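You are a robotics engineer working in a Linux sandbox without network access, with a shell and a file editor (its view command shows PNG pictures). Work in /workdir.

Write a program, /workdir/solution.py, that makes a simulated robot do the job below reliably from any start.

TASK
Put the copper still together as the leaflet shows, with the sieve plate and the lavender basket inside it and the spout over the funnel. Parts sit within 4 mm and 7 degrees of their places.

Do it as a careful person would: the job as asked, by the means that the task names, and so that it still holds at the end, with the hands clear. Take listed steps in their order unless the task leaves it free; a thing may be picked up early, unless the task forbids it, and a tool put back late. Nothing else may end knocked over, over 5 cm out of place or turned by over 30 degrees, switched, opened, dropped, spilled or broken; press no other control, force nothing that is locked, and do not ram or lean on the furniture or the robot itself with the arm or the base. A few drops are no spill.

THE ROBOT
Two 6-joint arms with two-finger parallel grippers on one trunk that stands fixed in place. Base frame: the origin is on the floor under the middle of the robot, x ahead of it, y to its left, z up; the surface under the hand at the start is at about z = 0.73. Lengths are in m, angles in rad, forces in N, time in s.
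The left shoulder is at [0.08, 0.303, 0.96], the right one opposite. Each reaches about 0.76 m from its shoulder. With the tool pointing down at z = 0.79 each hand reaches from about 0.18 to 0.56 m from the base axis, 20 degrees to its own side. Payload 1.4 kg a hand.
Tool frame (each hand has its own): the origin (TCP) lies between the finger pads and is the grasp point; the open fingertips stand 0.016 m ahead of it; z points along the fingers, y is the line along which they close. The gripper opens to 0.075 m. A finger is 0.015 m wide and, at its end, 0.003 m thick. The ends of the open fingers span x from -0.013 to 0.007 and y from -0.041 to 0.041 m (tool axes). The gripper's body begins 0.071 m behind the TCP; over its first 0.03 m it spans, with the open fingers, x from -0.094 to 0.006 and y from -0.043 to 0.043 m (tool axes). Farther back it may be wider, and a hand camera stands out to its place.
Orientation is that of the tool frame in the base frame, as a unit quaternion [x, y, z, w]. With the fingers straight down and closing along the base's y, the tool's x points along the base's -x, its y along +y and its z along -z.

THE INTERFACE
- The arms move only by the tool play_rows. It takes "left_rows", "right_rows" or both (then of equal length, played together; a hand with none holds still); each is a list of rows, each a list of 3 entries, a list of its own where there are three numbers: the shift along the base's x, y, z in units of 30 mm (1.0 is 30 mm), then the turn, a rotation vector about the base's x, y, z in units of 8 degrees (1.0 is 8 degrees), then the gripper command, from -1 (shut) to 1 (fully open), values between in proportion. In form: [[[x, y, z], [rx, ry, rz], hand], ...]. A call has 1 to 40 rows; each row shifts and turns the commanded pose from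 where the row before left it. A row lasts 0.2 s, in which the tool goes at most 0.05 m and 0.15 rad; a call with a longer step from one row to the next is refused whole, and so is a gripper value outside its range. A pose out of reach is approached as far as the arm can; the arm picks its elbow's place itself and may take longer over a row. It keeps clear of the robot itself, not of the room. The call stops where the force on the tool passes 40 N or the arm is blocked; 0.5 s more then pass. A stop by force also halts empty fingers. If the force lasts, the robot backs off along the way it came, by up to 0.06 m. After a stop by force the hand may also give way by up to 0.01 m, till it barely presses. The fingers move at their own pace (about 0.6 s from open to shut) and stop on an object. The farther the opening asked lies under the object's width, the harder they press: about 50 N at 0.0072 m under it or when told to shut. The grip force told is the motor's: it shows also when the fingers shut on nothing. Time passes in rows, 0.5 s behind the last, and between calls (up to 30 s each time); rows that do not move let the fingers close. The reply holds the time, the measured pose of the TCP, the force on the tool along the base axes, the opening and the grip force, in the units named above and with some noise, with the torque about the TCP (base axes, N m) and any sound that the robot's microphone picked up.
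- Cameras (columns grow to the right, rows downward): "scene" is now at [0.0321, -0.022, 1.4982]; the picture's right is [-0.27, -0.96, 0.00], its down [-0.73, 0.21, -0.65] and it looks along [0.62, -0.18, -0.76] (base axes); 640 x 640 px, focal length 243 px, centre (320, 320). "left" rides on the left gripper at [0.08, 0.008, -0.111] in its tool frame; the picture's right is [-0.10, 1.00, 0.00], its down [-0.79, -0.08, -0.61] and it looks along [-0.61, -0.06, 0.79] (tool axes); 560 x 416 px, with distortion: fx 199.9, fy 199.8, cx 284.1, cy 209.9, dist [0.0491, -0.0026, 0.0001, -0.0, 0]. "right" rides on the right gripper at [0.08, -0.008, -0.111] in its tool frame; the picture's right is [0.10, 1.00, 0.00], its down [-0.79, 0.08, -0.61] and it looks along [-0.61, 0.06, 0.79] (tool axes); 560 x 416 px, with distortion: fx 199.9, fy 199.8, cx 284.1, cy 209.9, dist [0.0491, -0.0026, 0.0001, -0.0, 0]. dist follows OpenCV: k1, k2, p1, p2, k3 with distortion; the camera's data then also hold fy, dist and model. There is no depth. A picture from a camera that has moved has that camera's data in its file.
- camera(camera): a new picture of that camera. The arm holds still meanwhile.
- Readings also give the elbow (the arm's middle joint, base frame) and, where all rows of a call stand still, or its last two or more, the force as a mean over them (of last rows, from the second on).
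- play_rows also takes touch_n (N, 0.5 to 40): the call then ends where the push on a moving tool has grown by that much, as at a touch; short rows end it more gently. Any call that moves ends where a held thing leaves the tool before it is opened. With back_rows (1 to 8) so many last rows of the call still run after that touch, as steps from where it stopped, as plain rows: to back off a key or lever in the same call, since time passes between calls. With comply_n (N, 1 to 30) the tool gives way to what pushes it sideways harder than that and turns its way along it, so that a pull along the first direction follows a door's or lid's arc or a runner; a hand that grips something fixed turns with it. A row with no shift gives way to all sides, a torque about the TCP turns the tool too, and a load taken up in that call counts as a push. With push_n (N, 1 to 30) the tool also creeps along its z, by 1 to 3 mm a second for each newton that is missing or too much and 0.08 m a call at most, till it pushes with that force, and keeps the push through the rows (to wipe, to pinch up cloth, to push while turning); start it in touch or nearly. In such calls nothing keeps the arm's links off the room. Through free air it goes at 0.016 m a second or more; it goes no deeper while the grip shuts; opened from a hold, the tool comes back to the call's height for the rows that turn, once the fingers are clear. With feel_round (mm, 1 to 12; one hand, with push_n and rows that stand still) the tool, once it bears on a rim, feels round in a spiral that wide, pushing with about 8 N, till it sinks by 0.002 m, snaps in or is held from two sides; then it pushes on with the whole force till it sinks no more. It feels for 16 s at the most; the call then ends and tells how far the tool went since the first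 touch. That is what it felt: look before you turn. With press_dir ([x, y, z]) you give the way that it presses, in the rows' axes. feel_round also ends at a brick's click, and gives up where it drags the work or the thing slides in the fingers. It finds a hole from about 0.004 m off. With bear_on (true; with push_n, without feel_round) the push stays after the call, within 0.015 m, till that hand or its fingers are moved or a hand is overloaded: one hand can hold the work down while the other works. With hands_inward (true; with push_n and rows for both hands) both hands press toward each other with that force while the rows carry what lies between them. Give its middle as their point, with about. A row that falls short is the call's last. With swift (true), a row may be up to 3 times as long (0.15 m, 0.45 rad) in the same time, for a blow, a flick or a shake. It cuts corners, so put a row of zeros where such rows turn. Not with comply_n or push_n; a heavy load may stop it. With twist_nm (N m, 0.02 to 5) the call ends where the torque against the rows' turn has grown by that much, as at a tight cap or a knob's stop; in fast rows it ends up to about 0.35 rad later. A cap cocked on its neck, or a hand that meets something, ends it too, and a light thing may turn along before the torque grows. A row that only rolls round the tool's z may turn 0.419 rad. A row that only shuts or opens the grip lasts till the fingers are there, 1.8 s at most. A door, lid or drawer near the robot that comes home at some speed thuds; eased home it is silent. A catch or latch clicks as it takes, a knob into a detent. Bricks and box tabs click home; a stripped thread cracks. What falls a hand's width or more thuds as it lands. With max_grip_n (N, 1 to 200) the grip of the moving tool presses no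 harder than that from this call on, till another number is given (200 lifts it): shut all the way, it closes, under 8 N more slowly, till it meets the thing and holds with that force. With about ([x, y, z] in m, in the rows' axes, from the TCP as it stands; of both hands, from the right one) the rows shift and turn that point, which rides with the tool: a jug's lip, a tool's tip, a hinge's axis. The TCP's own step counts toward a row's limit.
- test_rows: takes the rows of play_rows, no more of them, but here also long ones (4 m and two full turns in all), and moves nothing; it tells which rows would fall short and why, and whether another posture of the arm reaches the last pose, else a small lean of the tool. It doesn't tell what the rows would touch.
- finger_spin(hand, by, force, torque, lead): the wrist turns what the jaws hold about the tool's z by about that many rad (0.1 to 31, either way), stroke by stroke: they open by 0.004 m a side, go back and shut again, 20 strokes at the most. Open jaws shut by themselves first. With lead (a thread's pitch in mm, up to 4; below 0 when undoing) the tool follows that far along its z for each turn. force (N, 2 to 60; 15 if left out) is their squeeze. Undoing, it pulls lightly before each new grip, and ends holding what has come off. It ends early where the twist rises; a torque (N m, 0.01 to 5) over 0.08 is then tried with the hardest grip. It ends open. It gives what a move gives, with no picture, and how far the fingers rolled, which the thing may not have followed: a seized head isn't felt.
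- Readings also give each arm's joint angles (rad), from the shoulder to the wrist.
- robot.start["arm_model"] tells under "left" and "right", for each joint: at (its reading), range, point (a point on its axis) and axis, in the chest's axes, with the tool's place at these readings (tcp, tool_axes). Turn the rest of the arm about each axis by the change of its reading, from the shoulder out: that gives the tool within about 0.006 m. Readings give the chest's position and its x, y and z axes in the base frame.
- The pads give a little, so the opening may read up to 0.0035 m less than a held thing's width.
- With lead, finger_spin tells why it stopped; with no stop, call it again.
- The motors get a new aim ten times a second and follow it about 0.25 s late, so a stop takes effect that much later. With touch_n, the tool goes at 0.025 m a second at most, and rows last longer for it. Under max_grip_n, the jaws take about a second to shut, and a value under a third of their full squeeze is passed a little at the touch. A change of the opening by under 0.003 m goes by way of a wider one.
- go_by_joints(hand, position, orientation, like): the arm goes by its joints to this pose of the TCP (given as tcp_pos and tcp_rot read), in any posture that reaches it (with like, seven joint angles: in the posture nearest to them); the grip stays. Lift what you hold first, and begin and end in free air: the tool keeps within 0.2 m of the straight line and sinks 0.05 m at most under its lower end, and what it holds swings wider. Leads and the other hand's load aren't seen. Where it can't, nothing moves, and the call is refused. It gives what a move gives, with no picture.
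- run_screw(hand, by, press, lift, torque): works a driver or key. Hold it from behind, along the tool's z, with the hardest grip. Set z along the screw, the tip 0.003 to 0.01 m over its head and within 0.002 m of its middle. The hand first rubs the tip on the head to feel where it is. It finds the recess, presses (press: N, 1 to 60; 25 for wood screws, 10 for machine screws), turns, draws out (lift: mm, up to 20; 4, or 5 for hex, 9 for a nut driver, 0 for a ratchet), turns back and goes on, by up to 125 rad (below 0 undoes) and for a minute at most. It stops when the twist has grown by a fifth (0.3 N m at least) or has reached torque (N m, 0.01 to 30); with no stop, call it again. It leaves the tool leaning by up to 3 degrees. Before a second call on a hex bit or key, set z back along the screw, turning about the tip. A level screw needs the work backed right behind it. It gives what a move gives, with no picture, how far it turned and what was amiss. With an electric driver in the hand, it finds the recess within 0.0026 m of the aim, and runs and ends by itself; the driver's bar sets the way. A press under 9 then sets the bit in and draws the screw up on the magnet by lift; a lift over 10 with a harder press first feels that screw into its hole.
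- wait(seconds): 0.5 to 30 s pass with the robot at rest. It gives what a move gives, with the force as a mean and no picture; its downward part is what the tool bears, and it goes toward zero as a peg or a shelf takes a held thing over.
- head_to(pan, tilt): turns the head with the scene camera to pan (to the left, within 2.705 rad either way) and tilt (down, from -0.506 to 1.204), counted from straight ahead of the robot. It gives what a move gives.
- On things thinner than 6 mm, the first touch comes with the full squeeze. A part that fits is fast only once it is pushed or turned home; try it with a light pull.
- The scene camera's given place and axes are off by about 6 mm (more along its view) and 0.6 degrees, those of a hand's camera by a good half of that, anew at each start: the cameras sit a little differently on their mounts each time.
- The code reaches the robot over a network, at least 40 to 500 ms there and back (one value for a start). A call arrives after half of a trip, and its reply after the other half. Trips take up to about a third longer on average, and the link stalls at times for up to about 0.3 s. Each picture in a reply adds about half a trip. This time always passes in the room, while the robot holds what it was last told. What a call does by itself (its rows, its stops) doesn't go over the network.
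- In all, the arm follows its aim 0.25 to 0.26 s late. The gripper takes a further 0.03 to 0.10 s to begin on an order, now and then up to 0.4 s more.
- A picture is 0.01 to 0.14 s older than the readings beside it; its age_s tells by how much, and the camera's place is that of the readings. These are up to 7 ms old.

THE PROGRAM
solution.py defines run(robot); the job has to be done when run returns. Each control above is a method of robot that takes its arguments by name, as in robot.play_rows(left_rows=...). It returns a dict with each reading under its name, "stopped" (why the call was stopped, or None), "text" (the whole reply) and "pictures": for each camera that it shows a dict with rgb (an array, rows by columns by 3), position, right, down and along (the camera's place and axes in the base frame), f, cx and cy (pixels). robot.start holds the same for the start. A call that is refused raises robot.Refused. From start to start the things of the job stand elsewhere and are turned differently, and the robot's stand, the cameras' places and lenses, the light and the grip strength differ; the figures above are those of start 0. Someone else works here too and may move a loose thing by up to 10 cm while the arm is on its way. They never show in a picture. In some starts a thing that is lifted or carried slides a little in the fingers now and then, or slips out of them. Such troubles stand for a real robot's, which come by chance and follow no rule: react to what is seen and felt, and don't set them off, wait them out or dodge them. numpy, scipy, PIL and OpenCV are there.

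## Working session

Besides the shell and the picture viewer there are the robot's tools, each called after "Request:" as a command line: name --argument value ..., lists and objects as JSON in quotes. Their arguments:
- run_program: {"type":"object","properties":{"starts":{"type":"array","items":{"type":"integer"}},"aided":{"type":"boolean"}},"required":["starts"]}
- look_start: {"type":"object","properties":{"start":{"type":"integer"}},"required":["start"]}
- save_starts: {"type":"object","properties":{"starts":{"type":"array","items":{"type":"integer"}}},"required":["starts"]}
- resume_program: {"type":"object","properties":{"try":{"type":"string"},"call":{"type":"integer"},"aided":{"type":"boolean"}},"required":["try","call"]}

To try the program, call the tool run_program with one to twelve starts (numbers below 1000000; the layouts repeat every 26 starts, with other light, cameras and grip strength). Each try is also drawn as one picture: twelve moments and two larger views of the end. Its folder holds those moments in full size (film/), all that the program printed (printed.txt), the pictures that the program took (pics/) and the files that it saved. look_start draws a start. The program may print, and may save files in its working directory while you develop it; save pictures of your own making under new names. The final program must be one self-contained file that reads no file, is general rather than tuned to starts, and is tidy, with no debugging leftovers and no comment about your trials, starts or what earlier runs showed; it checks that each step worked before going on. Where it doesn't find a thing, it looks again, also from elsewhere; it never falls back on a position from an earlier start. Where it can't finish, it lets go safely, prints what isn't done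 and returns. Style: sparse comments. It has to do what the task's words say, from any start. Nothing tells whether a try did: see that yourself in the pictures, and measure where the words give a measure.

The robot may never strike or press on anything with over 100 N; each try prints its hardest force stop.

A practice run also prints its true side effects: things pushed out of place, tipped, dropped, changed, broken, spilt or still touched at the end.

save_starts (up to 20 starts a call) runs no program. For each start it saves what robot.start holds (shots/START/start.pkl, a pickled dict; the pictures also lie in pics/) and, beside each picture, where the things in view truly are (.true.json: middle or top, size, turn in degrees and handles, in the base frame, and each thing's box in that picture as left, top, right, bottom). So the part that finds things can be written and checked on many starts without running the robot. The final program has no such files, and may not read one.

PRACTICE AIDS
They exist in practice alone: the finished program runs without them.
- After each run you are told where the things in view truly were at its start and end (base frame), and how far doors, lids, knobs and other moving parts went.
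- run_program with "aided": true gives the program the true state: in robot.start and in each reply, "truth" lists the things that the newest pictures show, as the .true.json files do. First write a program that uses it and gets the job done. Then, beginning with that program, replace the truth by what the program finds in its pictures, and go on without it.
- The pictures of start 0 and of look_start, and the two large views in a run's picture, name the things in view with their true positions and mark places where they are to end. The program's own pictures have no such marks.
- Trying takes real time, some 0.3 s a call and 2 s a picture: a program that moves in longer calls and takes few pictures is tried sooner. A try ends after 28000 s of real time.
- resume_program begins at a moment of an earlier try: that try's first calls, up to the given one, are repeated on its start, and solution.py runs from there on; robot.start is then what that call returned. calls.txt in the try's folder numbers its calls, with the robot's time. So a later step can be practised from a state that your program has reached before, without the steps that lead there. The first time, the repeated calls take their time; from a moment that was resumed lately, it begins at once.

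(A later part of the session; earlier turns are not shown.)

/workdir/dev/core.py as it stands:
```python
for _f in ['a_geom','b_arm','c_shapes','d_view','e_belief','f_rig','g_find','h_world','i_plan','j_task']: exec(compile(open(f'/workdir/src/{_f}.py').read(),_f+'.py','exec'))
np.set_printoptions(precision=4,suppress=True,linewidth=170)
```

```bash
cd /workdir; cat src/h_world.py
```

```text
# ---------------------------------------------------------------- the world as believed

BOARDS = ('boiler board', 'cooler board')
SURE = 0.42  # share of a thing's edges that a picture must confirm


def spins(count, period=2 * np.pi):
    return turns(2, np.arange(count) * period / count)


FLOORS = {'boiler board': (0.012, 0.008), 'cooler board': (0.016, 0.004), 'base': (0.016,)}
SLOTS = {'pillar': (-0.07, -0.105, 0.004), 'swan': (0, 0.112, 0.007)}  # their holders on the cooler board
RECESSES = [(-0.052, 0.092, 0.03), (0.052, 0.092, 0.02), (0.052, -0.005, 0.02)]
HIDDEN_BY = {'burner': 'stove', 'sieve': 'column', 'basket': 'helmet'}
WOBBLY = ('funnel', 'thermometer')
TOWER = ('stove', 'boiler', 'column', 'helmet')
TUB = Shape(PARTS['bucket'].shape.pieces[0])


@functools.cache
def attitudes(name, upright):
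    """The rotations in which a part is looked for: standing, or else leaning and lying."""
    if upright:
        return spins(24) if name == 'swan' else spins(6, np.pi / 2) if name == 'pillar' else spins(1)
    if name == 'swan':
        return [R @ turns(0, side * np.pi / 2) for side in (1, -1) for R in spins(24)]
    return [R @ turns(1, tilt * DEG) for tilt in [20, 40] + rest_tilts(name)
            for R in spins(max(int(20 * np.sin(tilt * DEG)), 1))]


def rest_tilts(name):
    """The tilts other than upright at which a part can lie on a level surface, in degrees."""
    shape, angles = TUB if name == 'bucket' else SHAPES[name], np.arange(0, 181, 2)
    heights = ((shape.cloud.mean(0) - np.vstack(shape.hulls)) @ turns(1, angles * DEG)[:, 2].T).max(0)
    return [a for k, a in enumerate(angles) if a > 50 and heights[k] <= heights[k - 6:k + 7].min()]


def straightened(shape, T):
    return frame(apply(T, shape.centre), turns(2, yaw_of(T))) @ frame(-shape.centre)


def spun(name, target, like):
    """The target pose, turned as the part's symmetry allows to come nearest to another pose."""
    ways, spin = PARTS[name].ways, yaw_of(inv(target) @ like)
    return target @ flat(0, 0, 0, spin - (wrap(spin, 2 * np.pi / ways) if ways else 0))


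def bearers(name):
    return [PARTS[name].parent] + ['coil'] * (name == 'swan')


def drawn(name):
    """A part's place on the base by the drawing."""
    return drawn(PARTS[name].parent) + PARTS[name].seat if name in PARTS else np.zeros(3)


class World:
    def __init__(self):
        self.belief, self.cloth, self.seated, self.misses, self.log = Belief(), np.zeros((0, 3)), set(), [], {}

    def arm(self, hand):
        return Arm(hand, self.belief.stand(hand))

    def layout(self, view):
        """Name, shape and pose of all that a view may show. A name that ends in a colon only hides things."""
        belief = self.belief
        return [(name, SHAPES[name], belief.world(name)) for name in belief.pose] + self.robot_layout(view)

    def robot_layout(self, view):
        layout = [('platform:', PLATFORM, np.eye(4))]
        for hand in HANDS:
            T, own = self.belief.tool(hand), view.name == hand
            layout += [(f'{hand}:{side}' if own else ':', shape, T @ frame(Y * side * view.width[hand] / 2))
                       for side, shape in FINGERS.items()] + [(':', PALM, T)]
            if not own:
                arm = Tube(limbs(hand, self.belief.joints(hand)) / MM, LIMB_RADIUS / MM, ANY)
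                layout += [(':', CAMERAS[hand], T), (':', Shape(arm, step=0.06), np.eye(4))]
        return layout

    def observe(self, view):
        view.seen = self.belief.observe(view, self.layout)
        view.fixed = [entry for entry in view.blockers if ':' in entry[0] or entry[0] in self.belief.holder]

    def find_lean(self, name, view):
        """A top-heavy part may have tipped to any side in its seat."""
        belief, shape = self.belief, SHAPES[name]
        view.pose, view.blockers = belief.camera(view), [entry for entry in self.layout(view) if entry[0] != name]
        T = belief.pose[name]
        A = lever(T[:3, 3] - apply(T, shape.centre))
        starts = [T] + [nudged(T, np.r_[0, 0, 0, 7 * DEG * R[0]]) for R in spins(8)]
        fits = [fit(shape, U, A @ resting(1, 1, 0.5, 2) @ A.T, [view]) for U in starts]
        belief.pose[name] = max(fits, key=lambda f: f[1] - 0.2 * norm(difference(f[0], T)))[0]

    def review(self, views):
        """Goes through the pictures again, now that more is known of what they show."""
        belief, now = self.belief, dict(self.belief.q)
        belief.forget_certainty()
        for name, T in belief.pose.items():
            belief.reset(name, self.doubt(name, T))
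        for view in views:
            for hand in HANDS:
                belief.advance(hand, view.q[hand])
            self.observe(view)
        for hand in HANDS:
            belief.advance(hand, now[hand])

    @staticmethod
    def doubt(name, T):
        if name not in PARTS:
            return resting(15, 3)
        return resting(3, 10, 2) if tilt_of(T) < 1e-3 else loose(3, 8)

    def explain(self, clues, without=()):
        things = [(n, SHAPES[n], T) for n, T in self.belief.pose.items() if n not in (*without, *self.belief.holder)]
        for clue in clues:
            clue.explain(things + clue.view.fixed)

    def places(self, step, heights):
        return grid(self.belief.pose['table'][:2, 3] - (0.07, 0), (0.28, 0.53), step, TABLE + np.array(heights))

    def find_fixture(self, name, clues):
        shape = SHAPES[name]
        self.explain(clues, [name])
        if name == 'table':
            spots, rotations = grid((0.55, -0.15), (0.2, 0.3), 0.05, [0]).reshape(-1, 3)[:, :2], spins(1)
        elif name == 'leaflet':
            spots = grid(self.belief.pose['table'][:2, 3] + (0.2, -0.1), (0.1, 0.3), 0.05, [0]).reshape(-1, 3)[:, :2]
            rotations = turns(2, np.arange(-120, -59, 6) * DEG)
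        else:
            spots, rotations = seeds(shape, clues, self.places(0.005, [0.014]), 5), spins(60)
        return candidates(shape, clues, spots, rotations, lambda spot: [0], resting(10, 4), 5)

    def place_fixture(self, name, clues):
        found = self.find_fixture(name, clues)
        if found and found[0][0] > (SURE if name != 'table' else 0.2):
            self.belief.put(name, flat(*found[0][2][:2, 3], TABLE, yaw_of(found[0][2])), resting(15, 3))

    def follow_base(self):
        """The base was found in a new place: what is seated on it has gone along."""
        belief = self.belief
        if 'base' in belief.last_seen:
            move = belief.pose['base'] @ inv(belief.last_seen.pop('base'))
            for name in self.seated & self.resting_parts().keys():
                belief.put(name, move @ belief.pose[name], loose(3, 1))

    def find_boards(self, clues):
        self.explain(clues, BOARDS)
        places = self.places(0.005, [0.014])[:, :, 0]
        wood = ground_map(clues, places, LIKENESS[PINE] - LIKENESS[GREY])
        left = places[..., 1] > self.belief.pose['table'][1, 3]
        for name, side in zip(BOARDS, (left, ~left)):
            spot, R = best_patch(wood * side, places, (0.1, 0.145))
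            rotations = [R @ turns(2, (half + a) * DEG) for half in (0, 180) for a in (-3, 0, 3)]
            found = candidates(SHAPES[name], clues, [spot], rotations, lambda spot: [0], resting(10, 4), 4, 8)
            if found and found[0][0] > SURE:
                ways = [flat(*found[0][2][:2, 3], TABLE, yaw_of(found[0][2]) + half) for half in (0, np.pi)]
                self.belief.put(name, max(ways, key=lambda T: self.holders_filled(T, clues)), resting(15, 3))

    @staticmethod
    def holders_filled(board, clues):
        """The evidence for parts in the holders of a board at this pose, which tells its ends apart."""
        spots = {name: board @ frame(slot) for name, slot in SLOTS.items()}
        return sum(fit(SHAPES[name], T, resting(4, 3, 2), [c.view for c in best_views(clues, T[:3, 3] + 0.04 * Z, 5)])[1]
                   for name, T in spots.items())

    def homes(self, name):
        """The holder and the seat in which a part may be."""
        pose = self.belief.pose
        slot = [apply(pose['cooler board'], np.array(SLOTS[name]))] if name in SLOTS and 'cooler board' in pose else []
        return slot + ([self.goal(name)[:3, 3]] if self.ready_for(name) else [])

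    def floors(self, name, spot):
        """The heights above the table at which a part may stand near a spot."""
        heights, inside = [home[2] - TABLE for home in self.homes(name) if norm(home[:2] - spot) < 0.03], False
        for board in FLOORS.keys() & self.belief.pose.keys():
            beyond = (abs(apply(inv(self.belief.pose[board]), np.r_[spot, 0])) - SHAPES[board].cloud.max(0))[:2].max()
            heights += FLOORS[board] * int(beyond < 0.025)
            inside |= beyond < -0.025
        return sorted(set(heights + [0] * (not inside)))

    def collides(self, name, T):
        if self.ready_for(name) and norm(self.goal(name)[:3, 3] - T[:3, 3]) < 0.02:
            return False
        points, pose = apply(T, SHAPES[name].cloud[::7]), self.belief.pose
        if any(SHAPES[n].pieces[0].distance(apply(inv(pose[n]) @ T, SHAPES[name].centre)) < 2 * MM for n in FLOORS if n in pose):
            return True
        return any(norm(apply(U, SHAPES[n].centre) - points.mean(0)) < 0.1
                   and (SHAPES[n].distance(apply(inv(U), points)) < -2 * MM).mean() > 0.05
                   for n, U in self.resting_parts().items() if n != name)

    def polish(self, name, T, clues):
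        """Fits a part once more, finds the bucket's spout, and sets it straight if it seems to stand."""
        shape = SHAPES[name]
        clues = best_views(clues, apply(T, shape.centre), 6)
        if name == 'bucket':
            options = [T @ frame(R=R) for R in spins(60)]
            T = max(options, key=lambda U: sum(c.scan(shape, U, np.zeros((1, 3)))[0] for c in clues))
        views = [c.view for c in clues]
        T, support, _ = fit(shape, T, loose(3, 10), views)
        if tilt_of(T) < 20 * DEG:
            U, standing, _ = fit(shape, straightened(shape, T), resting(3, 10, 3), views)
            if standing > support - 0.04 or tilt_of(T) < 4 * DEG:
                return straightened(shape, U), standing
        return T, support

    def find_parts(self, names, clues, least=0.0):
        """Accepts the clearest finds first, so that their pixels no longer mislead the search for the rest."""
        belief, tried, pool = self.belief, {(name, upright): [] for name in names for upright in (True, False)}, []
        for upright, count, bar in ((True, 2, 0.56), (True, 2, 0.56), (True, 3, 0.53), (False, 2, 0.5), (True, 6, 0.47),
                                    (False, 3, 0.44), (False, 3, 0.38)):
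            missing = [name for name in names if name not in belief.pose and bar > least]
            if missing:
                self.explain(clues)
            for name in missing:
                shape, before = TUB if name == 'bucket' else SHAPES[name], tried[name, upright]
                spots = [] if before else [home[:2] for home in self.homes(name)]
                if not (spots and upright and name in SLOTS):
                    heights = shape.centre[2] + np.array([0, 0.014] if upright else [-0.01, 0.004])
                    spots += seeds(shape, clues, self.places(0.005, heights), count, before)
                before += spots
                found = candidates(shape, clues, spots, attitudes(name, upright), functools.partial(self.floors, name),
                                   loose(3, 6 if upright else 12), count + 1)
                pool += [(support, self.distrust(name, T), name, T) for support, _, T in found if support > 0.3]
            for support, distrust, name, T in sorted(pool, key=lambda entry: entry[1] - entry[0]):
                if support - distrust > bar - 0.08 and name in missing and name not in belief.pose and not self.collides(name, T):
                    T, better = self.polish(name, T, clues)
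                    if max(support, better) - distrust > bar:
                        belief.put(name, T, self.doubt(name, T))
                        self.log[name] = (support, better, bar)

    def distrust(self, name, T):
        """Grows each time that a closer look did not show the part at this place."""
        return 0.05 * sum(n == name and norm(apply(T - U, SHAPES[n].centre)) < 0.015 for n, U in self.misses)

    def find_cloth(self, clues):
        """Models green cloth as a mound over its footprint."""
        self.explain(clues)
        places = self.places(0.003, [0.01])[:, :, 0]
        green = ground_map(clues, places, LIKENESS[GREEN] ** 2, False) > 0.5
        depth = cv2.distanceTransform(cv2.morphologyEx(green.astype(np.uint8), cv2.MORPH_OPEN, np.ones((5, 5))), cv2.DIST_L2, 3)
        self.cloth = (places + Z * np.minimum(0.003 * 1.6 * depth, 0.11)[..., None])[depth > 0]

    def terrain(self, without=(), floor=TABLE):
        """The obstacles. What was lost from sight may still be about where it was."""
        belief = self.belief
        points = [apply(T, SHAPES[name].cloud) for name, T in (dict(self.misses) | belief.pose).items()
                  if name not in (*without, 'table', *belief.holder)]
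        y = belief.pose['table'][1, 3] if 'table' in belief.pose else -0.03
        slabs = [(rectangle(-0.03, 0, 0.11, 0.09), 2), (rectangle(0.35, y - 0.62, 0.55, 0.05), 2), (rectangle(0.45, y + 0.7, 0.45, 0.05), 0.95)]
        return Terrain(np.vstack(points + [self.cloth]), [(np.array(outline), top) for outline, top in slabs], floor)

    def free_spots(self, name, terrain, count=14):
        """Level spots with room for a part, well spread, away from the base and the table's edge."""
        belief, reach = self.belief, SHAPES[name].radius
        spots = grid(belief.pose['table'][:2, 3], (0.31, 0.49), 0.01, [0]).reshape(-1, 3)
        ring = np.vstack([spins(16)[:, 0] * r for r in np.linspace(0, 0.8 * reach + 0.006, 6)])
        heights = terrain.layers[0, terrain.cells(spots[:, None] + ring)]
        spots[:, 2] = heights[:, 0]
        good = (np.ptp(heights, axis=1) < MM) & (spots[:, 2] < TABLE + 0.02)
        good &= SHAPES['base'].distance(apply(inv(belief.pose['base']), spots)) > reach + 0.02
        for x, y, r in RECESSES * ('boiler board' in belief.pose):
            for side in (1, -1):
                good &= norm(spots - apply(belief.pose['boiler board'], side * np.array([x, y, 0])), axis=1) > r + reach
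        spots = spots[good & (np.min([norm(spots - root(hand), axis=1) for hand in HANDS], 0) < 0.58)]
        merit = terrain.room(spots + 0.035 * Z + (TABLE + 0.016 - spots[:, 2:]) * Z) - 0.05 * norm(spots[:, :2] - (0.38, -0.05), axis=1)
        chosen = []
        while len(chosen) < count and len(spots):
            chosen.append(spots[merit.argmax()])
            far = norm(spots - chosen[-1], axis=1) > 0.06
            spots, merit = spots[far], merit[far]
        return chosen

    def swivels(self, terrain):
        """Poses of the swan neck with its inlet on the holder's post and its outlet in the hole or on level ground."""
        slot, inlet = self.belief.pose['cooler board'] @ frame(SLOTS['swan']), frame((-0.06, 0, 0.065))
        poses, cloud = [slot], SHAPES['swan'].cloud
        for R in spins(12)[1:]:
            pivot = slot @ inlet @ frame(R=R)
            ground = terrain.layers[0, terrain.cells(apply(pivot, 0.12 * X + 0.016 * spins(8)[:, 0]))]
            T = pivot @ frame(R=turns(1, (slot[2, 3] - ground.max()) / 0.12)) @ inv(inlet)
            clear = terrain.room(apply(T, cloud[(cloud[:, 0] > -0.04) & (cloud[:, 2] > 9 * MM)])).min() > 6 * MM
            on_table = norm(apply(T, 0.06 * X) - self.belief.pose['table'][:3, 3], np.inf) < 0.5 and apply(T, 0.06 * X)[0] > self.belief.pose['table'][0, 3] - 0.32
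            poses += [T] * int(np.ptp(ground) < MM and ground.max() < TABLE + 0.02 and clear and on_table)
        return poses

    def stopovers(self, name, T, terrain, shunned=None):
        """Batches of ways to put a part down for a while, as its poses at release and at rest, the plainest first."""
        def away(point):
            return shunned is None or norm((point - shunned)[:2]) > 0.14

        def way(release, rest, R, spot):
            pose = standing(name, R @ release, spot)
            return pose, pose if rest is release else standing(name, R @ rest, spot)

        if name == 'swan' and 'cooler board' in self.belief.pose:
            yield [(pose, pose) for pose in self.swivels(terrain) if away(pose[:3, 3])]
        spots = [spot for spot in self.free_spots(name, terrain) if away(spot)]
        for group in relay_attitudes(name, T):
            for some in [spots[:5], spots[5:]] if sum(yaws for _, _, yaws in group) > 8 else [spots]:
                yield [way(release, rest, R, spot) for release, rest, yaws in group for spot in some for R in spins(yaws)]

    def plan(self, name, wanted, shunned=None, whim=0, without=()):
        """The next carry of a part: with room to spare if that goes well enough, else a tight one."""
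        T, terrain, plans = self.belief.pose[name], self.terrain([name, *without]), []
        for spare in (ROOMY, TIGHT):
            plan = plan_transfer(name, T, self.goal(name) if wanted else None, [self.arm(hand) for hand in HANDS],
                                 terrain, self.stopovers(name, T, terrain, shunned), spare, whim)
            plans += [plan._replace(cost=plan.cost + 4 * (spare == TIGHT))] if plan else []
            if plan and plan.cost < 30:
                break
            T = T @ flat(0, 0, 0, 0 if PARTS[name].ways else np.pi / AROUND)
        return min(plans, key=lambda plan: plan.cost, default=None)

    def crowder(self, name):
        """The nearest loose part without which this one could be taken."""
        parts = self.resting_parts()
        distances = {n: norm((T - parts[name])[:2, 3]) for n, T in parts.items() if n != name and n not in self.seated}
        return next((n for n in sorted(distances, key=distances.get)[:3] if self.plan(name, True, without=[n])), None)

    def resting_parts(self):
        return {name: T for name, T in self.belief.pose.items() if name in PARTS and name not in self.belief.holder}

    def ready_for(self, name):
        return 'base' in self.belief.pose and all(self.in_place(n) for n in bearers(name) if n != 'base')

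    def seat(self, name):
        """Where a part belongs on the parts under it."""
        pose, part = self.belief.pose, PARTS[name]
        yaw, parent = yaw_of(pose['base']), pose[part.parent]
        if name == 'swan':
            inlet, outlet = apply(parent, 0.056 * Z), apply(pose['coil'], 0.078 * Z)
            return flat(*(inlet + outlet)[:2] / 2, parent[2, 3] + part.seat[2], np.arctan2(*(outlet - inlet)[1::-1]))
        if name == 'bucket':
            yaw += wrap(yaw_of(parent) - yaw, np.pi / 2) / 2
        return flat(*apply(parent, part.seat), yaw)

    def astray(self, name, T):
        return (T[:3, 3] - apply(self.belief.pose['base'], drawn(name))) * (1, 1, 0)

    def goal(self, name):
        """A part's seat, whose play is used to get back towards the drawing."""
        seat = self.seat(name)
        astray = self.astray(name, seat) * (name in (*TOWER, 'sieve', 'basket', 'funnel'))
        return shifted(seat, -unit(astray) * min(0.7 * norm(astray), 0.9 * MM))

    def misfit(self, name):
        """The twist from a part's seat to where it is, about its middle."""
        T, centre = self.belief.world(name), frame(SHAPES[name].centre)
        return difference(T @ centre, spun(name, self.seat(name), T) @ centre)

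    def fault(self, name):
        """How far a part is from its seat and from the drawing, as a share of what is allowed."""
        off, astray = self.misfit(name), self.astray(name, self.belief.world(name))
        return max(norm(off[:3]) / (3.5 * MM), norm(off[3:]) / DEG / (4.5 if name in WOBBLY else 6),
                   norm(astray) / MM / (3.2 if name in TOWER else 4.5))

    def in_place(self, name):
        return name in self.seated and name in self.resting_parts() and self.ready_for(name) and self.fault(name) < 1.6

    def inside(self, name):
        """Whether a part seems to be down in its seat, rather than beside it or on its rim."""
        off = self.misfit(name)
        return norm(off[:2]) < 5 * MM and abs(off[2]) < 2.8 * MM and norm(off[3:]) < (12 if name in WOBBLY else 5) * DEG

    def settle(self, name, limit=1.0):
        """A part that is seen to stand about straight stands exactly so, in its seat or on a known floor."""
        T = self.belief.pose[name]
        self.seated.discard(name)
        if self.ready_for(name) and self.inside(name):
            noise = resting(0.7, 99, 0.4, 5) if name in WOBBLY else resting(2, 99, 0.4, 0.7)
            self.belief.expect(name, spun(name, self.seat(name), T), noise, PARTS[name].parent)
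            if self.fault(name) < limit:
                self.seated.add(name)
        elif tilt_of(T) < 2.5 * DEG:
            holders = [home[2] for home in self.homes(name) if norm(home - T[:3, 3]) < 0.008]
            z = min(holders or TABLE + np.array(self.floors(name, T[:2, 3])), key=lambda z: abs(z - T[2, 3]))
            if holders or abs(z - T[2, 3]) < 2.5 * MM:
                self.belief.expect(name, flat(*T[:2, 3], z, yaw_of(T)), resting(99, 99, 0.3, 0.3))

    def covered(self, name):
        """Whether a seated part bears or hides a later one, which then vouches for it."""
        return name in self.seated and any(self.in_place(n) for n in PARTS if name in bearers(n) or HIDDEN_BY.get(name) == n)

    def blocker(self, name):
        """The highest of the later parts that stand over this part or over its seat."""
        parts, order = self.resting_parts(), list(PARTS)
        own = [apply(T, SHAPES[name].cloud[::5]) for T in (self.belief.world(name), self.goal(name))]
        zone = Terrain(np.vstack(own) * (1, 1, -1), floor=-9)
        clouds = {n: apply(T, SHAPES[n].cloud[::5]) for n, T in parts.items() if order.index(n) > order.index(name)}
        over = [n for n, cloud in clouds.items() if (cloud[:, 2] > -zone.layers[1, zone.cells(cloud)]).any()]
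        return max(over, key=lambda n: clouds[n][:, 2].max(), default=None)
```

```bash
cd /workdir/dev; export OMP_NUM_THREADS=1 OPENBLAS_NUM_THREADS=1; (timeout 560 python t_plan.py 0 1 2 3 4 5 6 7 8 9 10 11 12 > /tmp/p1.txt 2>&1 &); timeout 560 python t_plan.py 13 14 15 16 17 18 19 20 21 22 23 24 25 > /tmp/p2.txt 2>&1; sleep 5; cat /tmp/p1.txt /tmp/p2.txt
```

```text
 0
 1 burn l>t0 c15 l0,0 4s;
 2
 3 flas r>t90 c21 l24,20 23s; burn l>t90 c28 l23,20 52s; burn r c16 l50,40 4s;
 4
 5
 6 ther r c14 l20,20 3s;
 7 burn l>t0 c17 l0,0 4s;
 8 buck r>t0 c9 l30,30 28s; colu l>t0 c13 l60,60 6s; swan r>t4 c40 l36,39 15s; swan r>t4 c25 l56,56 9s;
 9 burn l>t20 c20 l35,50 25s;
10 funn r c22T l30,30 2s;
11 coil r>t0 c4 l0,0 8s; funn r c14 l30,30 5s;
12 buck r>t89 c17 l31,31 35s; buck r>t0 c10 l39,50 28s;
13 flas r>t90 c18 l21,20 25s; burn l>t0 c16 l0,0 4s; buck r>t89 c11 l22,22 39s;
14 coil r>t92 c12 l0,2 30s;
15 flas r>t90 c15 l6,0 25s;
16
17 bask l>t90 c21 l7,30 25s; bask l c19 l30,60 7s;
18 burn l>t0 c16 l13,30 5s;
19 flas r>t90 c15 l19,20 33s; burn l>t90 c22 l4,10 29s; burn r c15 l50,40 4s;
20
21
22 flas r>t90 c15 l1,0 27s;
23 flas r>t90 c15 l7,10 19s;
24
25 buck r>t91 c14 l20,20 32s;
```

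Request:
run_program --starts '[10,16,18,19,20,21,22,23]' --aided true

```text
start 10: the program ran to its end; ended at 1258 s after 567 calls; force stops 0; side effects: none; picture: runs/024_start10/film.png
truly, at the start (base frame, m): still base middle [0.465, -0.275, 0.741], turned -90.0 degrees; spirit burner middle [0.344, -0.133, 0.746], turned 70.0 degrees; stove ring middle [0.421, 0.157, 0.754], turned 60.0 degrees; copper boiler middle [0.635, 0.164, 0.765], turned -67.0 degrees; sieve plate middle [0.387, 0.013, 0.755], turned 139.0 degrees; copper column middle [0.312, -0.23, 0.756], turned -10.0 degrees; lavender basket middle [0.337, 0.148, 0.749], turned 30.0 degrees; onion helmet middle [0.527, -0.042, 0.766], turned -90.0 degrees; square pillar middle [0.33, -0.49, 0.773], turned -90.0 degrees; blue receiving flask middle [0.34, -0.594, 0.77], turned 175.0 degrees; porcelain funnel middle [0.594, -0.488, 0.745], turned -170.0 degrees; cooling bucket middle [0.342, -0.355, 0.765], turned 115.0 degrees; cooling coil middle [0.587, -0.29, 0.769], turned -111.0 degrees; swan neck middle [0.547, -0.56, 0.782], turned -90.0 degrees; thermometer middle [0.476, -0.454, 0.745], turned 145.0 degrees; boiler board middle [0.435, 0.01, 0.736], turned -90.0 degrees
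truly, at the end (base frame, m): still base middle [0.465, -0.275, 0.741], turned -90.0 degrees; spirit burner middle [0.465, -0.191, 0.762], turned 71.0 degrees; stove ring middle [0.465, -0.19, 0.77], turned 30.0 degrees; copper boiler middle [0.465, -0.19, 0.823], turned -101.0 degrees; copper column middle [0.466, -0.19, 0.876], turned -8.0 degrees; onion helmet middle [0.465, -0.19, 0.922], turned -100.0 degrees; square pillar middle [0.465, -0.31, 0.773], turned -90.0 degrees; blue receiving flask middle [0.466, -0.372, 0.764], turned -132.0 degrees; porcelain funnel middle [0.466, -0.373, 0.791], turned -20.0 degrees; cooling bucket middle [0.466, -0.328, 0.837], turned -90.0 degrees; cooling coil middle [0.467, -0.311, 0.855], turned -157.0 degrees; swan neck middle [0.586, -0.513, 0.749], turned -77.0 degrees; thermometer middle [0.476, -0.454, 0.745], turned 145.0 degrees; cooler board middle [0.435, -0.56, 0.766], turned -90.0 degrees; boiler board middle [0.435, 0.01, 0.736], turned -90.0 degrees
not done: ['swan', 'thermometer'] {'flask': 1, 'pillar': 1, 'doubt bucket': 1, 'burner': 1, 'funnel': 1, 'stove': 1, 'bucket': 1, 'doubt stove': 1, 'boiler': 1, 'coil': 1, 'sieve': 1, 'doubt coil': 1, 'column': 1, 'basket': 1, 'helmet': 1, 'swan': 10, 'recover': 2.4, 'doubt swan': 7}
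calls 567 real 1344 cpu 242 mem 321

start 16: the program ran to its end; ended at 1045 s after 566 calls; force stops 0; side effects: none; picture: runs/024_start16/film.png
truly, at the start (base frame, m): still base middle [0.376, -0.025, 0.741], turned -95.0 degrees; spirit burner middle [0.412, 0.226, 0.758], turned -32.0 degrees; stove ring middle [0.51, 0.328, 0.766], turned -149.0 degrees; copper boiler middle [0.659, 0.395, 0.765], turned -146.0 degrees; sieve plate middle [0.408, 0.299, 0.755], turned -92.0 degrees; copper column middle [0.371, 0.448, 0.756], turned -77.0 degrees; lavender basket middle [0.579, 0.234, 0.761], turned 21.0 degrees; onion helmet middle [0.526, 0.081, 0.758], turned -8.0 degrees; square pillar middle [0.33, -0.24, 0.773], turned -90.0 degrees; blue receiving flask middle [0.505, -0.402, 0.77], turned 16.0 degrees; porcelain funnel middle [0.446, -0.458, 0.745], turned 161.0 degrees; cooling bucket middle [0.466, -0.254, 0.781], turned -65.0 degrees; cooling coil middle [0.59, -0.054, 0.769], turned -170.0 degrees; swan neck middle [0.547, -0.31, 0.782], turned -90.0 degrees; thermometer middle [0.33, -0.365, 0.748], turned -90.0 degrees; cooler board middle [0.435, -0.31, 0.766], turned -90.0 degrees
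truly, at the end (base frame, m): still base middle [0.376, -0.025, 0.741], turned -95.0 degrees; spirit burner middle [0.384, 0.059, 0.762], turned -37.0 degrees; stove ring middle [0.385, 0.059, 0.77], turned 175.0 degrees; copper boiler middle [0.385, 0.058, 0.823], turned 165.0 degrees; copper column middle [0.385, 0.058, 0.876], turned -141.0 degrees; onion helmet middle [0.386, 0.059, 0.922], turned -13.0 degrees; square pillar middle [0.374, -0.06, 0.773], turned -95.0 degrees; blue receiving flask middle [0.367, -0.123, 0.764], turned 76.0 degrees; porcelain funnel middle [0.366, -0.122, 0.791], turned -167.0 degrees; cooling bucket middle [0.372, -0.078, 0.837], turned -95.0 degrees; cooling coil middle [0.374, -0.059, 0.855], turned -161.0 degrees; swan neck middle [0.38, 0.0, 0.93], turned -96.0 degrees; thermometer middle [0.385, 0.06, 0.977], turned -57.0 degrees; cooler board middle [0.435, -0.31, 0.766], turned -90.0 degrees; boiler board middle [0.438, 0.267, 0.736], turned -89.0 degrees
not done: [] {'flask': 1, 'pillar': 1, 'burner': 1, 'funnel': 1, 'stove': 1, 'bucket': 1, 'boiler': 1, 'coil': 1, 'sieve': 1, 'column': 1, 'basket': 1, 'helmet': 1, 'swan': 1, 'thermometer': 1, 'doubt funnel': 1, 'doubt thermometer': 1}
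calls 566 real 1209 cpu 158 mem 325

start 18: the program ran to its end; ended at 1169 s after 622 calls; force stops 0; side effects: none; picture: runs/024_start18/film.png
truly, at the start (base frame, m): still base middle [0.483, -0.204, 0.741], turned -87.0 degrees; spirit burner middle [0.467, 0.005, 0.757], turned -166.0 degrees; stove ring middle [0.533, 0.212, 0.754], turned -142.0 degrees; copper boiler middle [0.577, 0.112, 0.773], turned -90.0 degrees; sieve plate middle [0.48, 0.129, 0.755], turned 146.0 degrees; copper column middle [0.685, -0.129, 0.756], turned -67.0 degrees; lavender basket middle [0.489, 0.064, 0.761], turned 24.0 degrees; onion helmet middle [0.326, -0.204, 0.758], turned -94.0 degrees; square pillar middle [0.38, -0.44, 0.773], turned -90.0 degrees; blue receiving flask middle [0.632, -0.361, 0.754], turned 90.0 degrees; porcelain funnel middle [0.325, -0.323, 0.745], turned 118.0 degrees; cooling bucket middle [0.478, -0.658, 0.77], turned -128.0 degrees; cooling coil middle [0.487, -0.422, 0.785], turned -99.0 degrees; swan neck middle [0.597, -0.51, 0.782], turned -90.0 degrees; thermometer middle [0.33, -0.515, 0.745], turned -120.0 degrees; cooler board middle [0.485, -0.51, 0.766], turned -90.0 degrees
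truly, at the end (base frame, m): still base middle [0.483, -0.204, 0.741], turned -87.0 degrees; spirit burner middle [0.48, -0.12, 0.762], turned -156.0 degrees; stove ring middle [0.48, -0.12, 0.77], turned -172.0 degrees; copper boiler middle [0.481, -0.12, 0.823], turned -122.0 degrees; copper column middle [0.482, -0.119, 0.876], turned -53.0 degrees; onion helmet middle [0.481, -0.119, 0.922], turned -88.0 degrees; square pillar middle [0.485, -0.239, 0.773], turned -87.0 degrees; blue receiving flask middle [0.488, -0.301, 0.764], turned 103.0 degrees; porcelain funnel middle [0.487, -0.301, 0.791], turned 113.0 degrees; cooling bucket middle [0.486, -0.257, 0.837], turned -87.0 degrees; cooling coil middle [0.486, -0.238, 0.855], turned -76.0 degrees; swan neck middle [0.484, -0.177, 0.93], turned -87.0 degrees; thermometer middle [0.481, -0.117, 0.977], turned -95.0 degrees; cooler board middle [0.485, -0.51, 0.766], turned -90.0 degrees
not done: [] {'flask': 1, 'pillar': 1, 'burner': 2, 'funnel': 1, 'stove': 2, 'recover': 0.3, 'doubt base': 1, 'bucket': 1, 'boiler': 1, 'coil': 1, 'sieve': 1, 'column': 1, 'basket': 1, 'helmet': 1, 'swan': 1, 'thermometer': 1, 'doubt funnel': 1, 'doubt thermometer': 1}
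calls 622 real 1332 cpu 164 mem 316

start 19: the program ran to its end; ended at 1420 s after 655 calls; force stops 0; side effects: none; picture: runs/024_start19/film.png
truly, at the start (base frame, m): still base middle [0.462, -0.18, 0.741], turned -93.0 degrees; spirit burner middle [0.276, 0.168, 0.745], turned 88.0 degrees; stove ring middle [0.457, 0.147, 0.766], turned 17.0 degrees; copper boiler middle [0.656, 0.211, 0.765], turned 31.0 degrees; sieve plate middle [0.32, 0.244, 0.743], turned 176.0 degrees; copper column middle [0.626, -0.053, 0.756], turned 107.0 degrees; lavender basket middle [0.59, -0.17, 0.749], turned 162.0 degrees; onion helmet middle [0.546, 0.053, 0.766], turned -87.0 degrees; square pillar middle [0.33, -0.39, 0.773], turned -90.0 degrees; blue receiving flask middle [0.631, -0.373, 0.747], turned -103.0 degrees; porcelain funnel middle [0.335, -0.289, 0.745], turned 141.0 degrees; cooling bucket middle [0.313, -0.605, 0.765], turned 11.0 degrees; cooling coil middle [0.345, -0.206, 0.769], turned 49.0 degrees; swan neck middle [0.547, -0.46, 0.782], turned -90.0 degrees; thermometer middle [0.282, -0.471, 0.745], turned -172.0 degrees; boiler board middle [0.452, 0.101, 0.736], turned -87.0 degrees
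truly, at the end (base frame, m): still base middle [0.462, -0.18, 0.741], turned -93.0 degrees; spirit burner middle [0.466, -0.094, 0.762], turned -151.0 degrees; stove ring middle [0.467, -0.095, 0.77], turned -5.0 degrees; copper boiler middle [0.468, -0.094, 0.823], turned -2.0 degrees; copper column middle [0.467, -0.094, 0.876], turned 89.0 degrees; lavender basket middle [0.468, -0.093, 0.893], turned 132.0 degrees; onion helmet middle [0.467, -0.094, 0.922], turned -89.0 degrees; square pillar middle [0.461, -0.214, 0.773], turned -92.0 degrees; blue receiving flask middle [0.459, -0.277, 0.764], turned -38.0 degrees; porcelain funnel middle [0.459, -0.276, 0.791], turned 146.0 degrees; cooling bucket middle [0.46, -0.232, 0.837], turned -92.0 degrees; cooling coil middle [0.46, -0.214, 0.855], turned 45.0 degrees; swan neck middle [0.463, -0.153, 0.93], turned -93.0 degrees; thermometer middle [0.467, -0.093, 0.977], turned -143.0 degrees; cooler board middle [0.435, -0.46, 0.766], turned -90.0 degrees; boiler board middle [0.451, 0.1, 0.736], turned -87.0 degrees
not done: [] {'flask': 2, 'doubt swan': 1, 'pillar': 1, 'burner': 2, 'funnel': 1, 'stove': 3, 'recover': 0.3, 'doubt stove': 1, 'bucket': 1, 'boiler': 1, 'coil': 1, 'sieve': 1, 'column': 1, 'basket': 1, 'helmet': 1, 'swan': 1, 'thermometer': 1, 'doubt funnel': 1, 'doubt thermometer': 1}
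calls 655 real 1594 cpu 243 mem 332

start 20: the program ran to its end; ended at 983 s after 575 calls; force stops 0; side effects: none; picture: runs/024_start20/film.png
truly, at the start (base frame, m): still base middle [0.469, -0.218, 0.741], turned -80.0 degrees; spirit burner middle [0.479, 0.006, 0.754], turned 6.0 degrees; stove ring middle [0.599, 0.206, 0.754], turned 151.0 degrees; copper boiler middle [0.577, 0.112, 0.773], turned -90.0 degrees; sieve plate middle [0.342, -0.009, 0.755], turned 90.0 degrees; copper column middle [0.508, 0.238, 0.756], turned -84.0 degrees; lavender basket middle [0.621, -0.136, 0.749], turned 61.0 degrees; onion helmet middle [0.387, 0.242, 0.758], turned 25.0 degrees; square pillar middle [0.374, -0.437, 0.773], turned -91.0 degrees; blue receiving flask middle [0.349, -0.221, 0.754], turned -162.0 degrees; porcelain funnel middle [0.326, -0.296, 0.745], turned -146.0 degrees; cooling bucket middle [0.436, -0.669, 0.765], turned -73.0 degrees; cooling coil middle [0.445, -0.472, 0.785], turned -179.0 degrees; swan neck middle [0.59, -0.509, 0.782], turned -91.0 degrees; thermometer middle [0.623, -0.356, 0.745], turned -44.0 degrees; cooler board middle [0.478, -0.508, 0.766], turned -91.0 degrees
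truly, at the end (base frame, m): still base middle [0.469, -0.218, 0.741], turned -80.0 degrees; spirit burner middle [0.454, -0.135, 0.762], turned 151.0 degrees; stove ring middle [0.455, -0.135, 0.77], turned 117.0 degrees; copper boiler middle [0.455, -0.136, 0.823], turned -125.0 degrees; copper column middle [0.455, -0.136, 0.876], turned -119.0 degrees; onion helmet middle [0.455, -0.136, 0.922], turned -9.0 degrees; square pillar middle [0.475, -0.253, 0.773], turned -81.0 degrees; blue receiving flask middle [0.486, -0.315, 0.764], turned -129.0 degrees; porcelain funnel middle [0.486, -0.314, 0.791], turned -150.0 degrees; cooling bucket middle [0.478, -0.27, 0.837], turned -81.0 degrees; cooling coil middle [0.476, -0.253, 0.855], turned -146.0 degrees; swan neck middle [0.465, -0.194, 0.93], turned -79.0 degrees; thermometer middle [0.454, -0.135, 0.977], turned -19.0 degrees; cooler board middle [0.477, -0.508, 0.766], turned -90.0 degrees
not done: [] {'flask': 1, 'pillar': 1, 'burner': 1, 'funnel': 1, 'stove': 1, 'bucket': 1, 'boiler': 1, 'coil': 1, 'sieve': 1, 'column': 1, 'doubt helmet': 1, 'basket': 1, 'helmet': 1, 'swan': 1, 'thermometer': 1, 'doubt funnel': 1, 'doubt thermometer': 1}
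calls 575 real 1144 cpu 143 mem 316

start 21: the program ran to its end; ended at 1038 s after 629 calls; force stops 0; side effects: none; picture: runs/024_start21/film.png
truly, at the start (base frame, m): still base middle [0.488, 0.043, 0.741], turned -88.0 degrees; spirit burner middle [0.333, 0.194, 0.746], turned 164.0 degrees; stove ring middle [0.302, 0.327, 0.766], turned -20.0 degrees; copper boiler middle [0.553, 0.484, 0.765], turned -145.0 degrees; sieve plate middle [0.287, 0.436, 0.743], turned 42.0 degrees; copper column middle [0.43, 0.258, 0.764], turned -90.0 degrees; lavender basket middle [0.362, 0.11, 0.749], turned -165.0 degrees; onion helmet middle [0.448, 0.498, 0.758], turned 152.0 degrees; square pillar middle [0.33, -0.19, 0.773], turned -90.0 degrees; blue receiving flask middle [0.598, -0.308, 0.754], turned -125.0 degrees; porcelain funnel middle [0.301, -0.413, 0.745], turned 166.0 degrees; cooling bucket middle [0.45, -0.341, 0.781], turned -19.0 degrees; cooling coil middle [0.443, -0.216, 0.785], turned 159.0 degrees; swan neck middle [0.547, -0.26, 0.782], turned -90.0 degrees; thermometer middle [0.308, -0.019, 0.745], turned 159.0 degrees; boiler board middle [0.435, 0.31, 0.736], turned -90.0 degrees
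truly, at the end (base frame, m): still base middle [0.488, 0.043, 0.741], turned -88.0 degrees; spirit burner middle [0.485, 0.128, 0.762], turned -58.0 degrees; stove ring middle [0.484, 0.127, 0.77], turned -56.0 degrees; copper boiler middle [0.485, 0.127, 0.823], turned 178.0 degrees; copper column middle [0.486, 0.127, 0.876], turned -110.0 degrees; onion helmet middle [0.486, 0.128, 0.922], turned 101.0 degrees; square pillar middle [0.489, 0.008, 0.773], turned -88.0 degrees; blue receiving flask middle [0.492, -0.054, 0.764], turned -93.0 degrees; porcelain funnel middle [0.491, -0.054, 0.791], turned -103.0 degrees; cooling bucket middle [0.49, -0.01, 0.837], turned -90.0 degrees; cooling coil middle [0.489, 0.009, 0.855], turned -172.0 degrees; swan neck middle [0.488, 0.069, 0.93], turned -89.0 degrees; thermometer middle [0.488, 0.128, 0.977], turned -177.0 degrees; boiler board middle [0.435, 0.31, 0.736], turned -90.0 degrees; cooler board middle [0.435, -0.26, 0.766], turned -90.0 degrees
not done: [] {'flask': 1, 'pillar': 1, 'burner': 1, 'funnel': 1, 'stove': 1, 'bucket': 1, 'boiler': 1, 'coil': 1, 'sieve': 1, 'column': 1, 'basket': 1, 'helmet': 1, 'swan': 1, 'thermometer': 1, 'doubt funnel': 1, 'doubt thermometer': 1}
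calls 629 real 1183 cpu 150 mem 330

start 22: the program ran to its end; ended at 1416 s after 763 calls; force stops 0; side effects: none; picture: runs/024_start22/film.png
truly, at the start (base frame, m): still base middle [0.455, 0.007, 0.741], turned -87.0 degrees; spirit burner middle [0.287, 0.073, 0.746], turned 25.0 degrees; stove ring middle [0.41, 0.336, 0.766], turned -87.0 degrees; copper boiler middle [0.527, 0.362, 0.773], turned -90.0 degrees; sieve plate middle [0.349, 0.111, 0.743], turned 139.0 degrees; copper column middle [0.321, 0.183, 0.756], turned -112.0 degrees; lavender basket middle [0.399, 0.428, 0.754], turned 73.0 degrees; onion helmet middle [0.292, 0.469, 0.758], turned -78.0 degrees; square pillar middle [0.33, -0.19, 0.773], turned -90.0 degrees; blue receiving flask middle [0.382, -0.403, 0.747], turned -179.0 degrees; porcelain funnel middle [0.311, -0.071, 0.745], turned 95.0 degrees; cooling bucket middle [0.469, -0.31, 0.781], turned -1.0 degrees; cooling coil middle [0.571, 0.059, 0.769], turned 25.0 degrees; swan neck middle [0.547, -0.26, 0.782], turned -90.0 degrees; thermometer middle [0.608, -0.201, 0.745], turned 97.0 degrees; boiler board middle [0.435, 0.31, 0.736], turned -90.0 degrees
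truly, at the end (base frame, m): still base middle [0.455, 0.007, 0.741], turned -87.0 degrees; spirit burner middle [0.451, 0.092, 0.762], turned -10.0 degrees; stove ring middle [0.451, 0.091, 0.77], turned -114.0 degrees; copper boiler middle [0.452, 0.091, 0.823], turned -131.0 degrees; copper column middle [0.452, 0.091, 0.876], turned -115.0 degrees; onion helmet middle [0.453, 0.091, 0.922], turned -150.0 degrees; square pillar middle [0.457, -0.028, 0.773], turned -87.0 degrees; blue receiving flask middle [0.459, -0.091, 0.764], turned -49.0 degrees; porcelain funnel middle [0.459, -0.092, 0.791], turned 70.0 degrees; cooling bucket middle [0.458, -0.046, 0.837], turned -87.0 degrees; cooling coil middle [0.457, -0.029, 0.855], turned 26.0 degrees; swan neck middle [0.454, 0.032, 0.93], turned -88.0 degrees; thermometer middle [0.452, 0.092, 0.977], turned 146.0 degrees; boiler board middle [0.435, 0.31, 0.736], turned -90.0 degrees; cooler board middle [0.435, -0.26, 0.766], turned -90.0 degrees
not done: [] {'flask': 2, 'pillar': 1, 'burner': 1, 'funnel': 1, 'stove': 1, 'bucket': 1, 'boiler': 1, 'coil': 1, 'sieve': 1, 'column': 1, 'basket': 8, 'recover': 1.2, 'helmet': 1, 'swan': 1, 'thermometer': 1, 'doubt funnel': 1, 'doubt thermometer': 1}
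calls 763 real 1606 cpu 287 mem 339

start 23: the program ran to its end; ended at 1074 s after 614 calls; force stops 0; side effects: none; picture: runs/024_start23/film.png
truly, at the start (base frame, m): still base middle [0.314, -0.129, 0.741], turned 3.0 degrees; spirit burner middle [0.265, 0.042, 0.746], turned 172.0 degrees; stove ring middle [0.397, 0.303, 0.754], turned -162.0 degrees; copper boiler middle [0.427, 0.212, 0.773], turned -90.0 degrees; sieve plate middle [0.206, 0.033, 0.743], turned -30.0 degrees; copper column middle [0.491, -0.017, 0.756], turned 72.0 degrees; lavender basket middle [0.483, 0.292, 0.749], turned -119.0 degrees; onion helmet middle [0.255, 0.329, 0.758], turned 67.0 degrees; square pillar middle [0.23, -0.351, 0.773], turned -91.0 degrees; blue receiving flask middle [0.411, -0.571, 0.747], turned 166.0 degrees; porcelain funnel middle [0.31, -0.286, 0.745], turned 72.0 degrees; cooling bucket middle [0.308, -0.529, 0.781], turned -99.0 degrees; cooling coil middle [0.196, -0.515, 0.785], turned -145.0 degrees; swan neck middle [0.445, -0.425, 0.782], turned -91.0 degrees; thermometer middle [0.241, -0.279, 0.745], turned -35.0 degrees; cooler board middle [0.333, -0.423, 0.766], turned -91.0 degrees
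truly, at the end (base frame, m): still base middle [0.314, -0.129, 0.741], turned 3.0 degrees; stove ring middle [0.228, -0.135, 0.77], turned 170.0 degrees; copper boiler middle [0.228, -0.135, 0.823], turned -44.0 degrees; copper column middle [0.228, -0.135, 0.876], turned 57.0 degrees; onion helmet middle [0.229, -0.135, 0.922], turned -99.0 degrees; square pillar middle [0.349, -0.127, 0.773], turned -86.0 degrees; blue receiving flask middle [0.411, -0.124, 0.764], turned -173.0 degrees; porcelain funnel middle [0.411, -0.123, 0.791], turned 52.0 degrees; cooling bucket middle [0.367, -0.125, 0.837], turned 4.0 degrees; cooling coil middle [0.35, -0.127, 0.855], turned -51.0 degrees; swan neck middle [0.288, -0.131, 0.93], turned 4.0 degrees; thermometer middle [0.229, -0.136, 0.977], turned -79.0 degrees; cooler board middle [0.333, -0.423, 0.766], turned -91.0 degrees; boiler board middle [0.335, 0.16, 0.736], turned -90.0 degrees; still leaflet middle [0.638, -0.253, 0.863], turned -92.0 degrees
not done: [] {'flask': 2, 'pillar': 1, 'burner': 1, 'funnel': 1, 'stove': 1, 'bucket': 1, 'boiler': 1, 'coil': 1, 'sieve': 1, 'column': 1, 'basket': 1, 'helmet': 1, 'swan': 1, 'thermometer': 1, 'doubt funnel': 1, 'doubt thermometer': 1}
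calls 614 real 1274 cpu 192 mem 342
```

```bash
cd /workdir; cat dev/dg.py; python dev/dg.py '024*' 30
```

```text
import sys,re,glob
for d in sorted(glob.glob('/workdir/runs/%s'%sys.argv[1]),key=lambda d:int(d.split('start')[1])):
    L=open(d+'/notes.txt').read().split('\n');out=[];mis=[]
    for l in L:
        m=re.search(r'fault ([\d.]+)',l);g=re.search(r'gap (-?[\d.]+)',l);s=re.search(r'slide\? ([\d.]+) -> ([\d.]+)',l)
        if m and float(m[1])<3: mis.append(l.split()[1][:3]+m[1].lstrip('0'))
        if 'SETBACK' in l or 'found' in l or 'relay' in l or 'FINAL' in l or (g and not -3<float(g[1])<3.3) or (s and float(s[2])>float(s[1])+.02):
            if g: l=l[:l.index(' of ')].replace('pressed ','')+'/'+l.split(' of ')[1].split()[0]
            out.append(re.sub(r' +',' ',re.sub(r'np.float64\(([\d.]{4})\d*\)',r'\1',re.sub(r' F-?\d.*','',l.replace('base     SETBACK','!')))).strip()[:210 if 'FINAL' in l else 100])
    n=int(sys.argv[2]) if sys.argv[2:] else 25
    print('==',d.split('/')[-1],' '.join(mis));print('  '+' ; '.join(out[:n]+[o for o in out[n:] if 'FINAL' in o]))
== 024_start10 fla.31 pil.26 bur.34 fun.29 sto.09 buc.12 sto.13 boi.57 coi.49 sie.22 coi.52 col.18 bas.29 hel.41
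  268 boiler slide? 0.28 -> 0.65 [ 5.1 -1.6 -0.6 -0.4 -0.9 0.1] ; 504 ! the swan slipped out of the fingers ; 511 swan found {} ; 532 swan found {'swan': (0.41, 0.44, 0.38)} ; 532 ! no way to take the swan ; 536 ! no way to take the swan ; 540 ! no way to take the swan ; 546 ! no way to take the swan ; 550 ! no way to take the swan ; 556 ! no way to take the swan ; 560 ! no way to take the swan ; 566 ! no way to take the swan ; 999 FINAL fl1.0 pi0.0 bu1.0 fu1.4 st0.0 bu1.1 bo0.0 co2.7 si1.0 co1.0 ba1.0 he0.0 sw342.1t114y13z-181 th352.3z-233
== 024_start16 fla.06 pil.26 bur.31 fun.28 sto.20 buc.16 boi.26 coi.43 sie.32 col.28 bas.26 hel.40 swa.30 the.30 fun.32 the.29
  78 pillar slide? 0.56 -> 0.64 [ 1.1 0.4 -2.8 0.8 0.6 0.2] ; 999 FINAL fl1.5 pi1.1 bu0.9 fu1.6 st1.7 bu0.7 bo2.3 co2.0 si1.7 co2.3 ba3.1 he2.7 sw1.9 th1.9
== 024_start18 fla.13 pil.22 bur.30 fun.24 sto.29 buc.41 boi.45 coi.31 sie.33 col.29 bas.29 hel.26 swa.35 the.40 fun.46 the.48
  106 burner plan left c16.4 lean 13 30 relay t0 ; 228 ! the seat of the stove has moved ; 271 bucket slide? 0.41 -> 0.70 [-1. -0.1 -3.4 -0.2 0.3 -0.3] ; 284 bucket gap 10.3/10.0 ; 999 FINAL fl0.2 pi0.2 bu1.7 fu1.1 st1.7 bu0.5 bo2.6 co2.1 si3.5 co3.5 ba3.6 he2.5 sw2.8 th3.4
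== 024_start19 fla.31 pil.31 bur.18 fun.23 sto.22 buc.25 boi.41 coi.38 sie.33 col.61 bas.53 hel.29 swa.33 the.36 fun.31 the.41
  31 flask plan right c14.9 lean 19 20 relay t90 ; 138 burner plan left c22.0 lean 10 10 relay t90 ; 250 ! the stove is not where it was ; 262 stove found {'stove': (0.66, 0.66, 0.56)} ; 999 FINAL fl2.1 pi1.3 bu1.2 fu2.3 st0.6 bu1.6 bo1.9 co1.8 si1.9 co1.2 ba2.6 he1.2 sw1.6 th2.4
== 024_start20 fla.16 pil.28 bur.31 fun.36 sto.41 buc.22 boi.57 coi.32 sie.30 col.59 bas.35 hel.66 swa.24 the.34 fun.28 the.30
  999 FINAL fl1.5 pi0.5 bu0.7 fu0.5 st1.0 bu0.7 bo1.9 co1.8 si1.9 co1.9 ba2.5 he1.9 sw1.3 th1.2
== 024_start21 fla.14 pil.34 bur.29 fun.37 sto.37 buc.27 boi.26 coi.31 sie.25 col.38 bas.20 hel.36 swa.18 the.59 fun.45 the.55
  79 pillar slide? 0.47 -> 0.56 [ 8.9 0.7 -9.2 0.6 -9.5 0.1] ; 100 pillar gap 8.0/12.1 ; 126 pillar gap 10.2/12.1 ; 133 pillar slide? 0.49 -> 0.53 [ 3. 0.4 -2.4 0.6 -3.4 0.2] ; 999 FINAL fl0.6 pi0.2 bu0.1 fu0.4 st1.4 bu0.5y-2 bo0.9 co1.8 si0.1 co1.4 ba1.0 he1.0 sw1.1 th3.1
== 024_start22 fla.29 pil.23 bur.24 fun.34 sto.35 buc.48 boi.21 coi.36 sie.29 col.21 bas.21 hel.26 swa.35 the.34 fun.38 the.19
  31 flask plan right c14.8 lean 3 0 relay t90 ; 274 bucket gap 9.0/10.0 ; 297 bucket gap 9.9/10.0 ; 319 bucket gap 9.6/10.0 ; 517 ! the basket slipped out of the fingers ; 524 basket found {'basket': (0.66, 0.66, 0.5)} ; 524 basket plan left c18.2 lean 20 10 relay t90 ; 539 ! no clear way for the left arm ; 556 basket plan left c23.7 lean 20 10 relay t90 ; 572 ! the left arm: stopped in row 30 (left hand): the held thing left the tool; the commanded pose  ; 573 ! the basket slipped out of the fingers ; 580 basket found {'basket': (0.52, 0.56, 0.56)} ; 607 basket gap 29.1/28.2 ; 999 FINAL fl1.6 pi0.2 bu0.5 fu2.4 st1.0 bu0.5 bo1.7 co1.8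 si1.7 co1.7 ba2.4 he2.6 sw0.8 th1.8
== 024_start23 fla.28 pil.14 bur.33 fun.51 sto.31 buc.24 boi.55 coi.62 sie.29 col.30 bas.21 hel.29 swa.29 the.35 fun.26 the.51
  31 flask plan right c15.1 lean 9 10 relay t90 ; 352 coil slide? 0.44 -> 0.48 [-5.9 -4.7 0.7 -3.2 4. -0. ] ; 999 FINAL fl0.2 pi0.2 bu0.6 fu0.9 st1.9 bu1.3 bo1.9 co1.8 si1.6 co1.9 ba0.6 he1.6 sw1.0 th2.7
```

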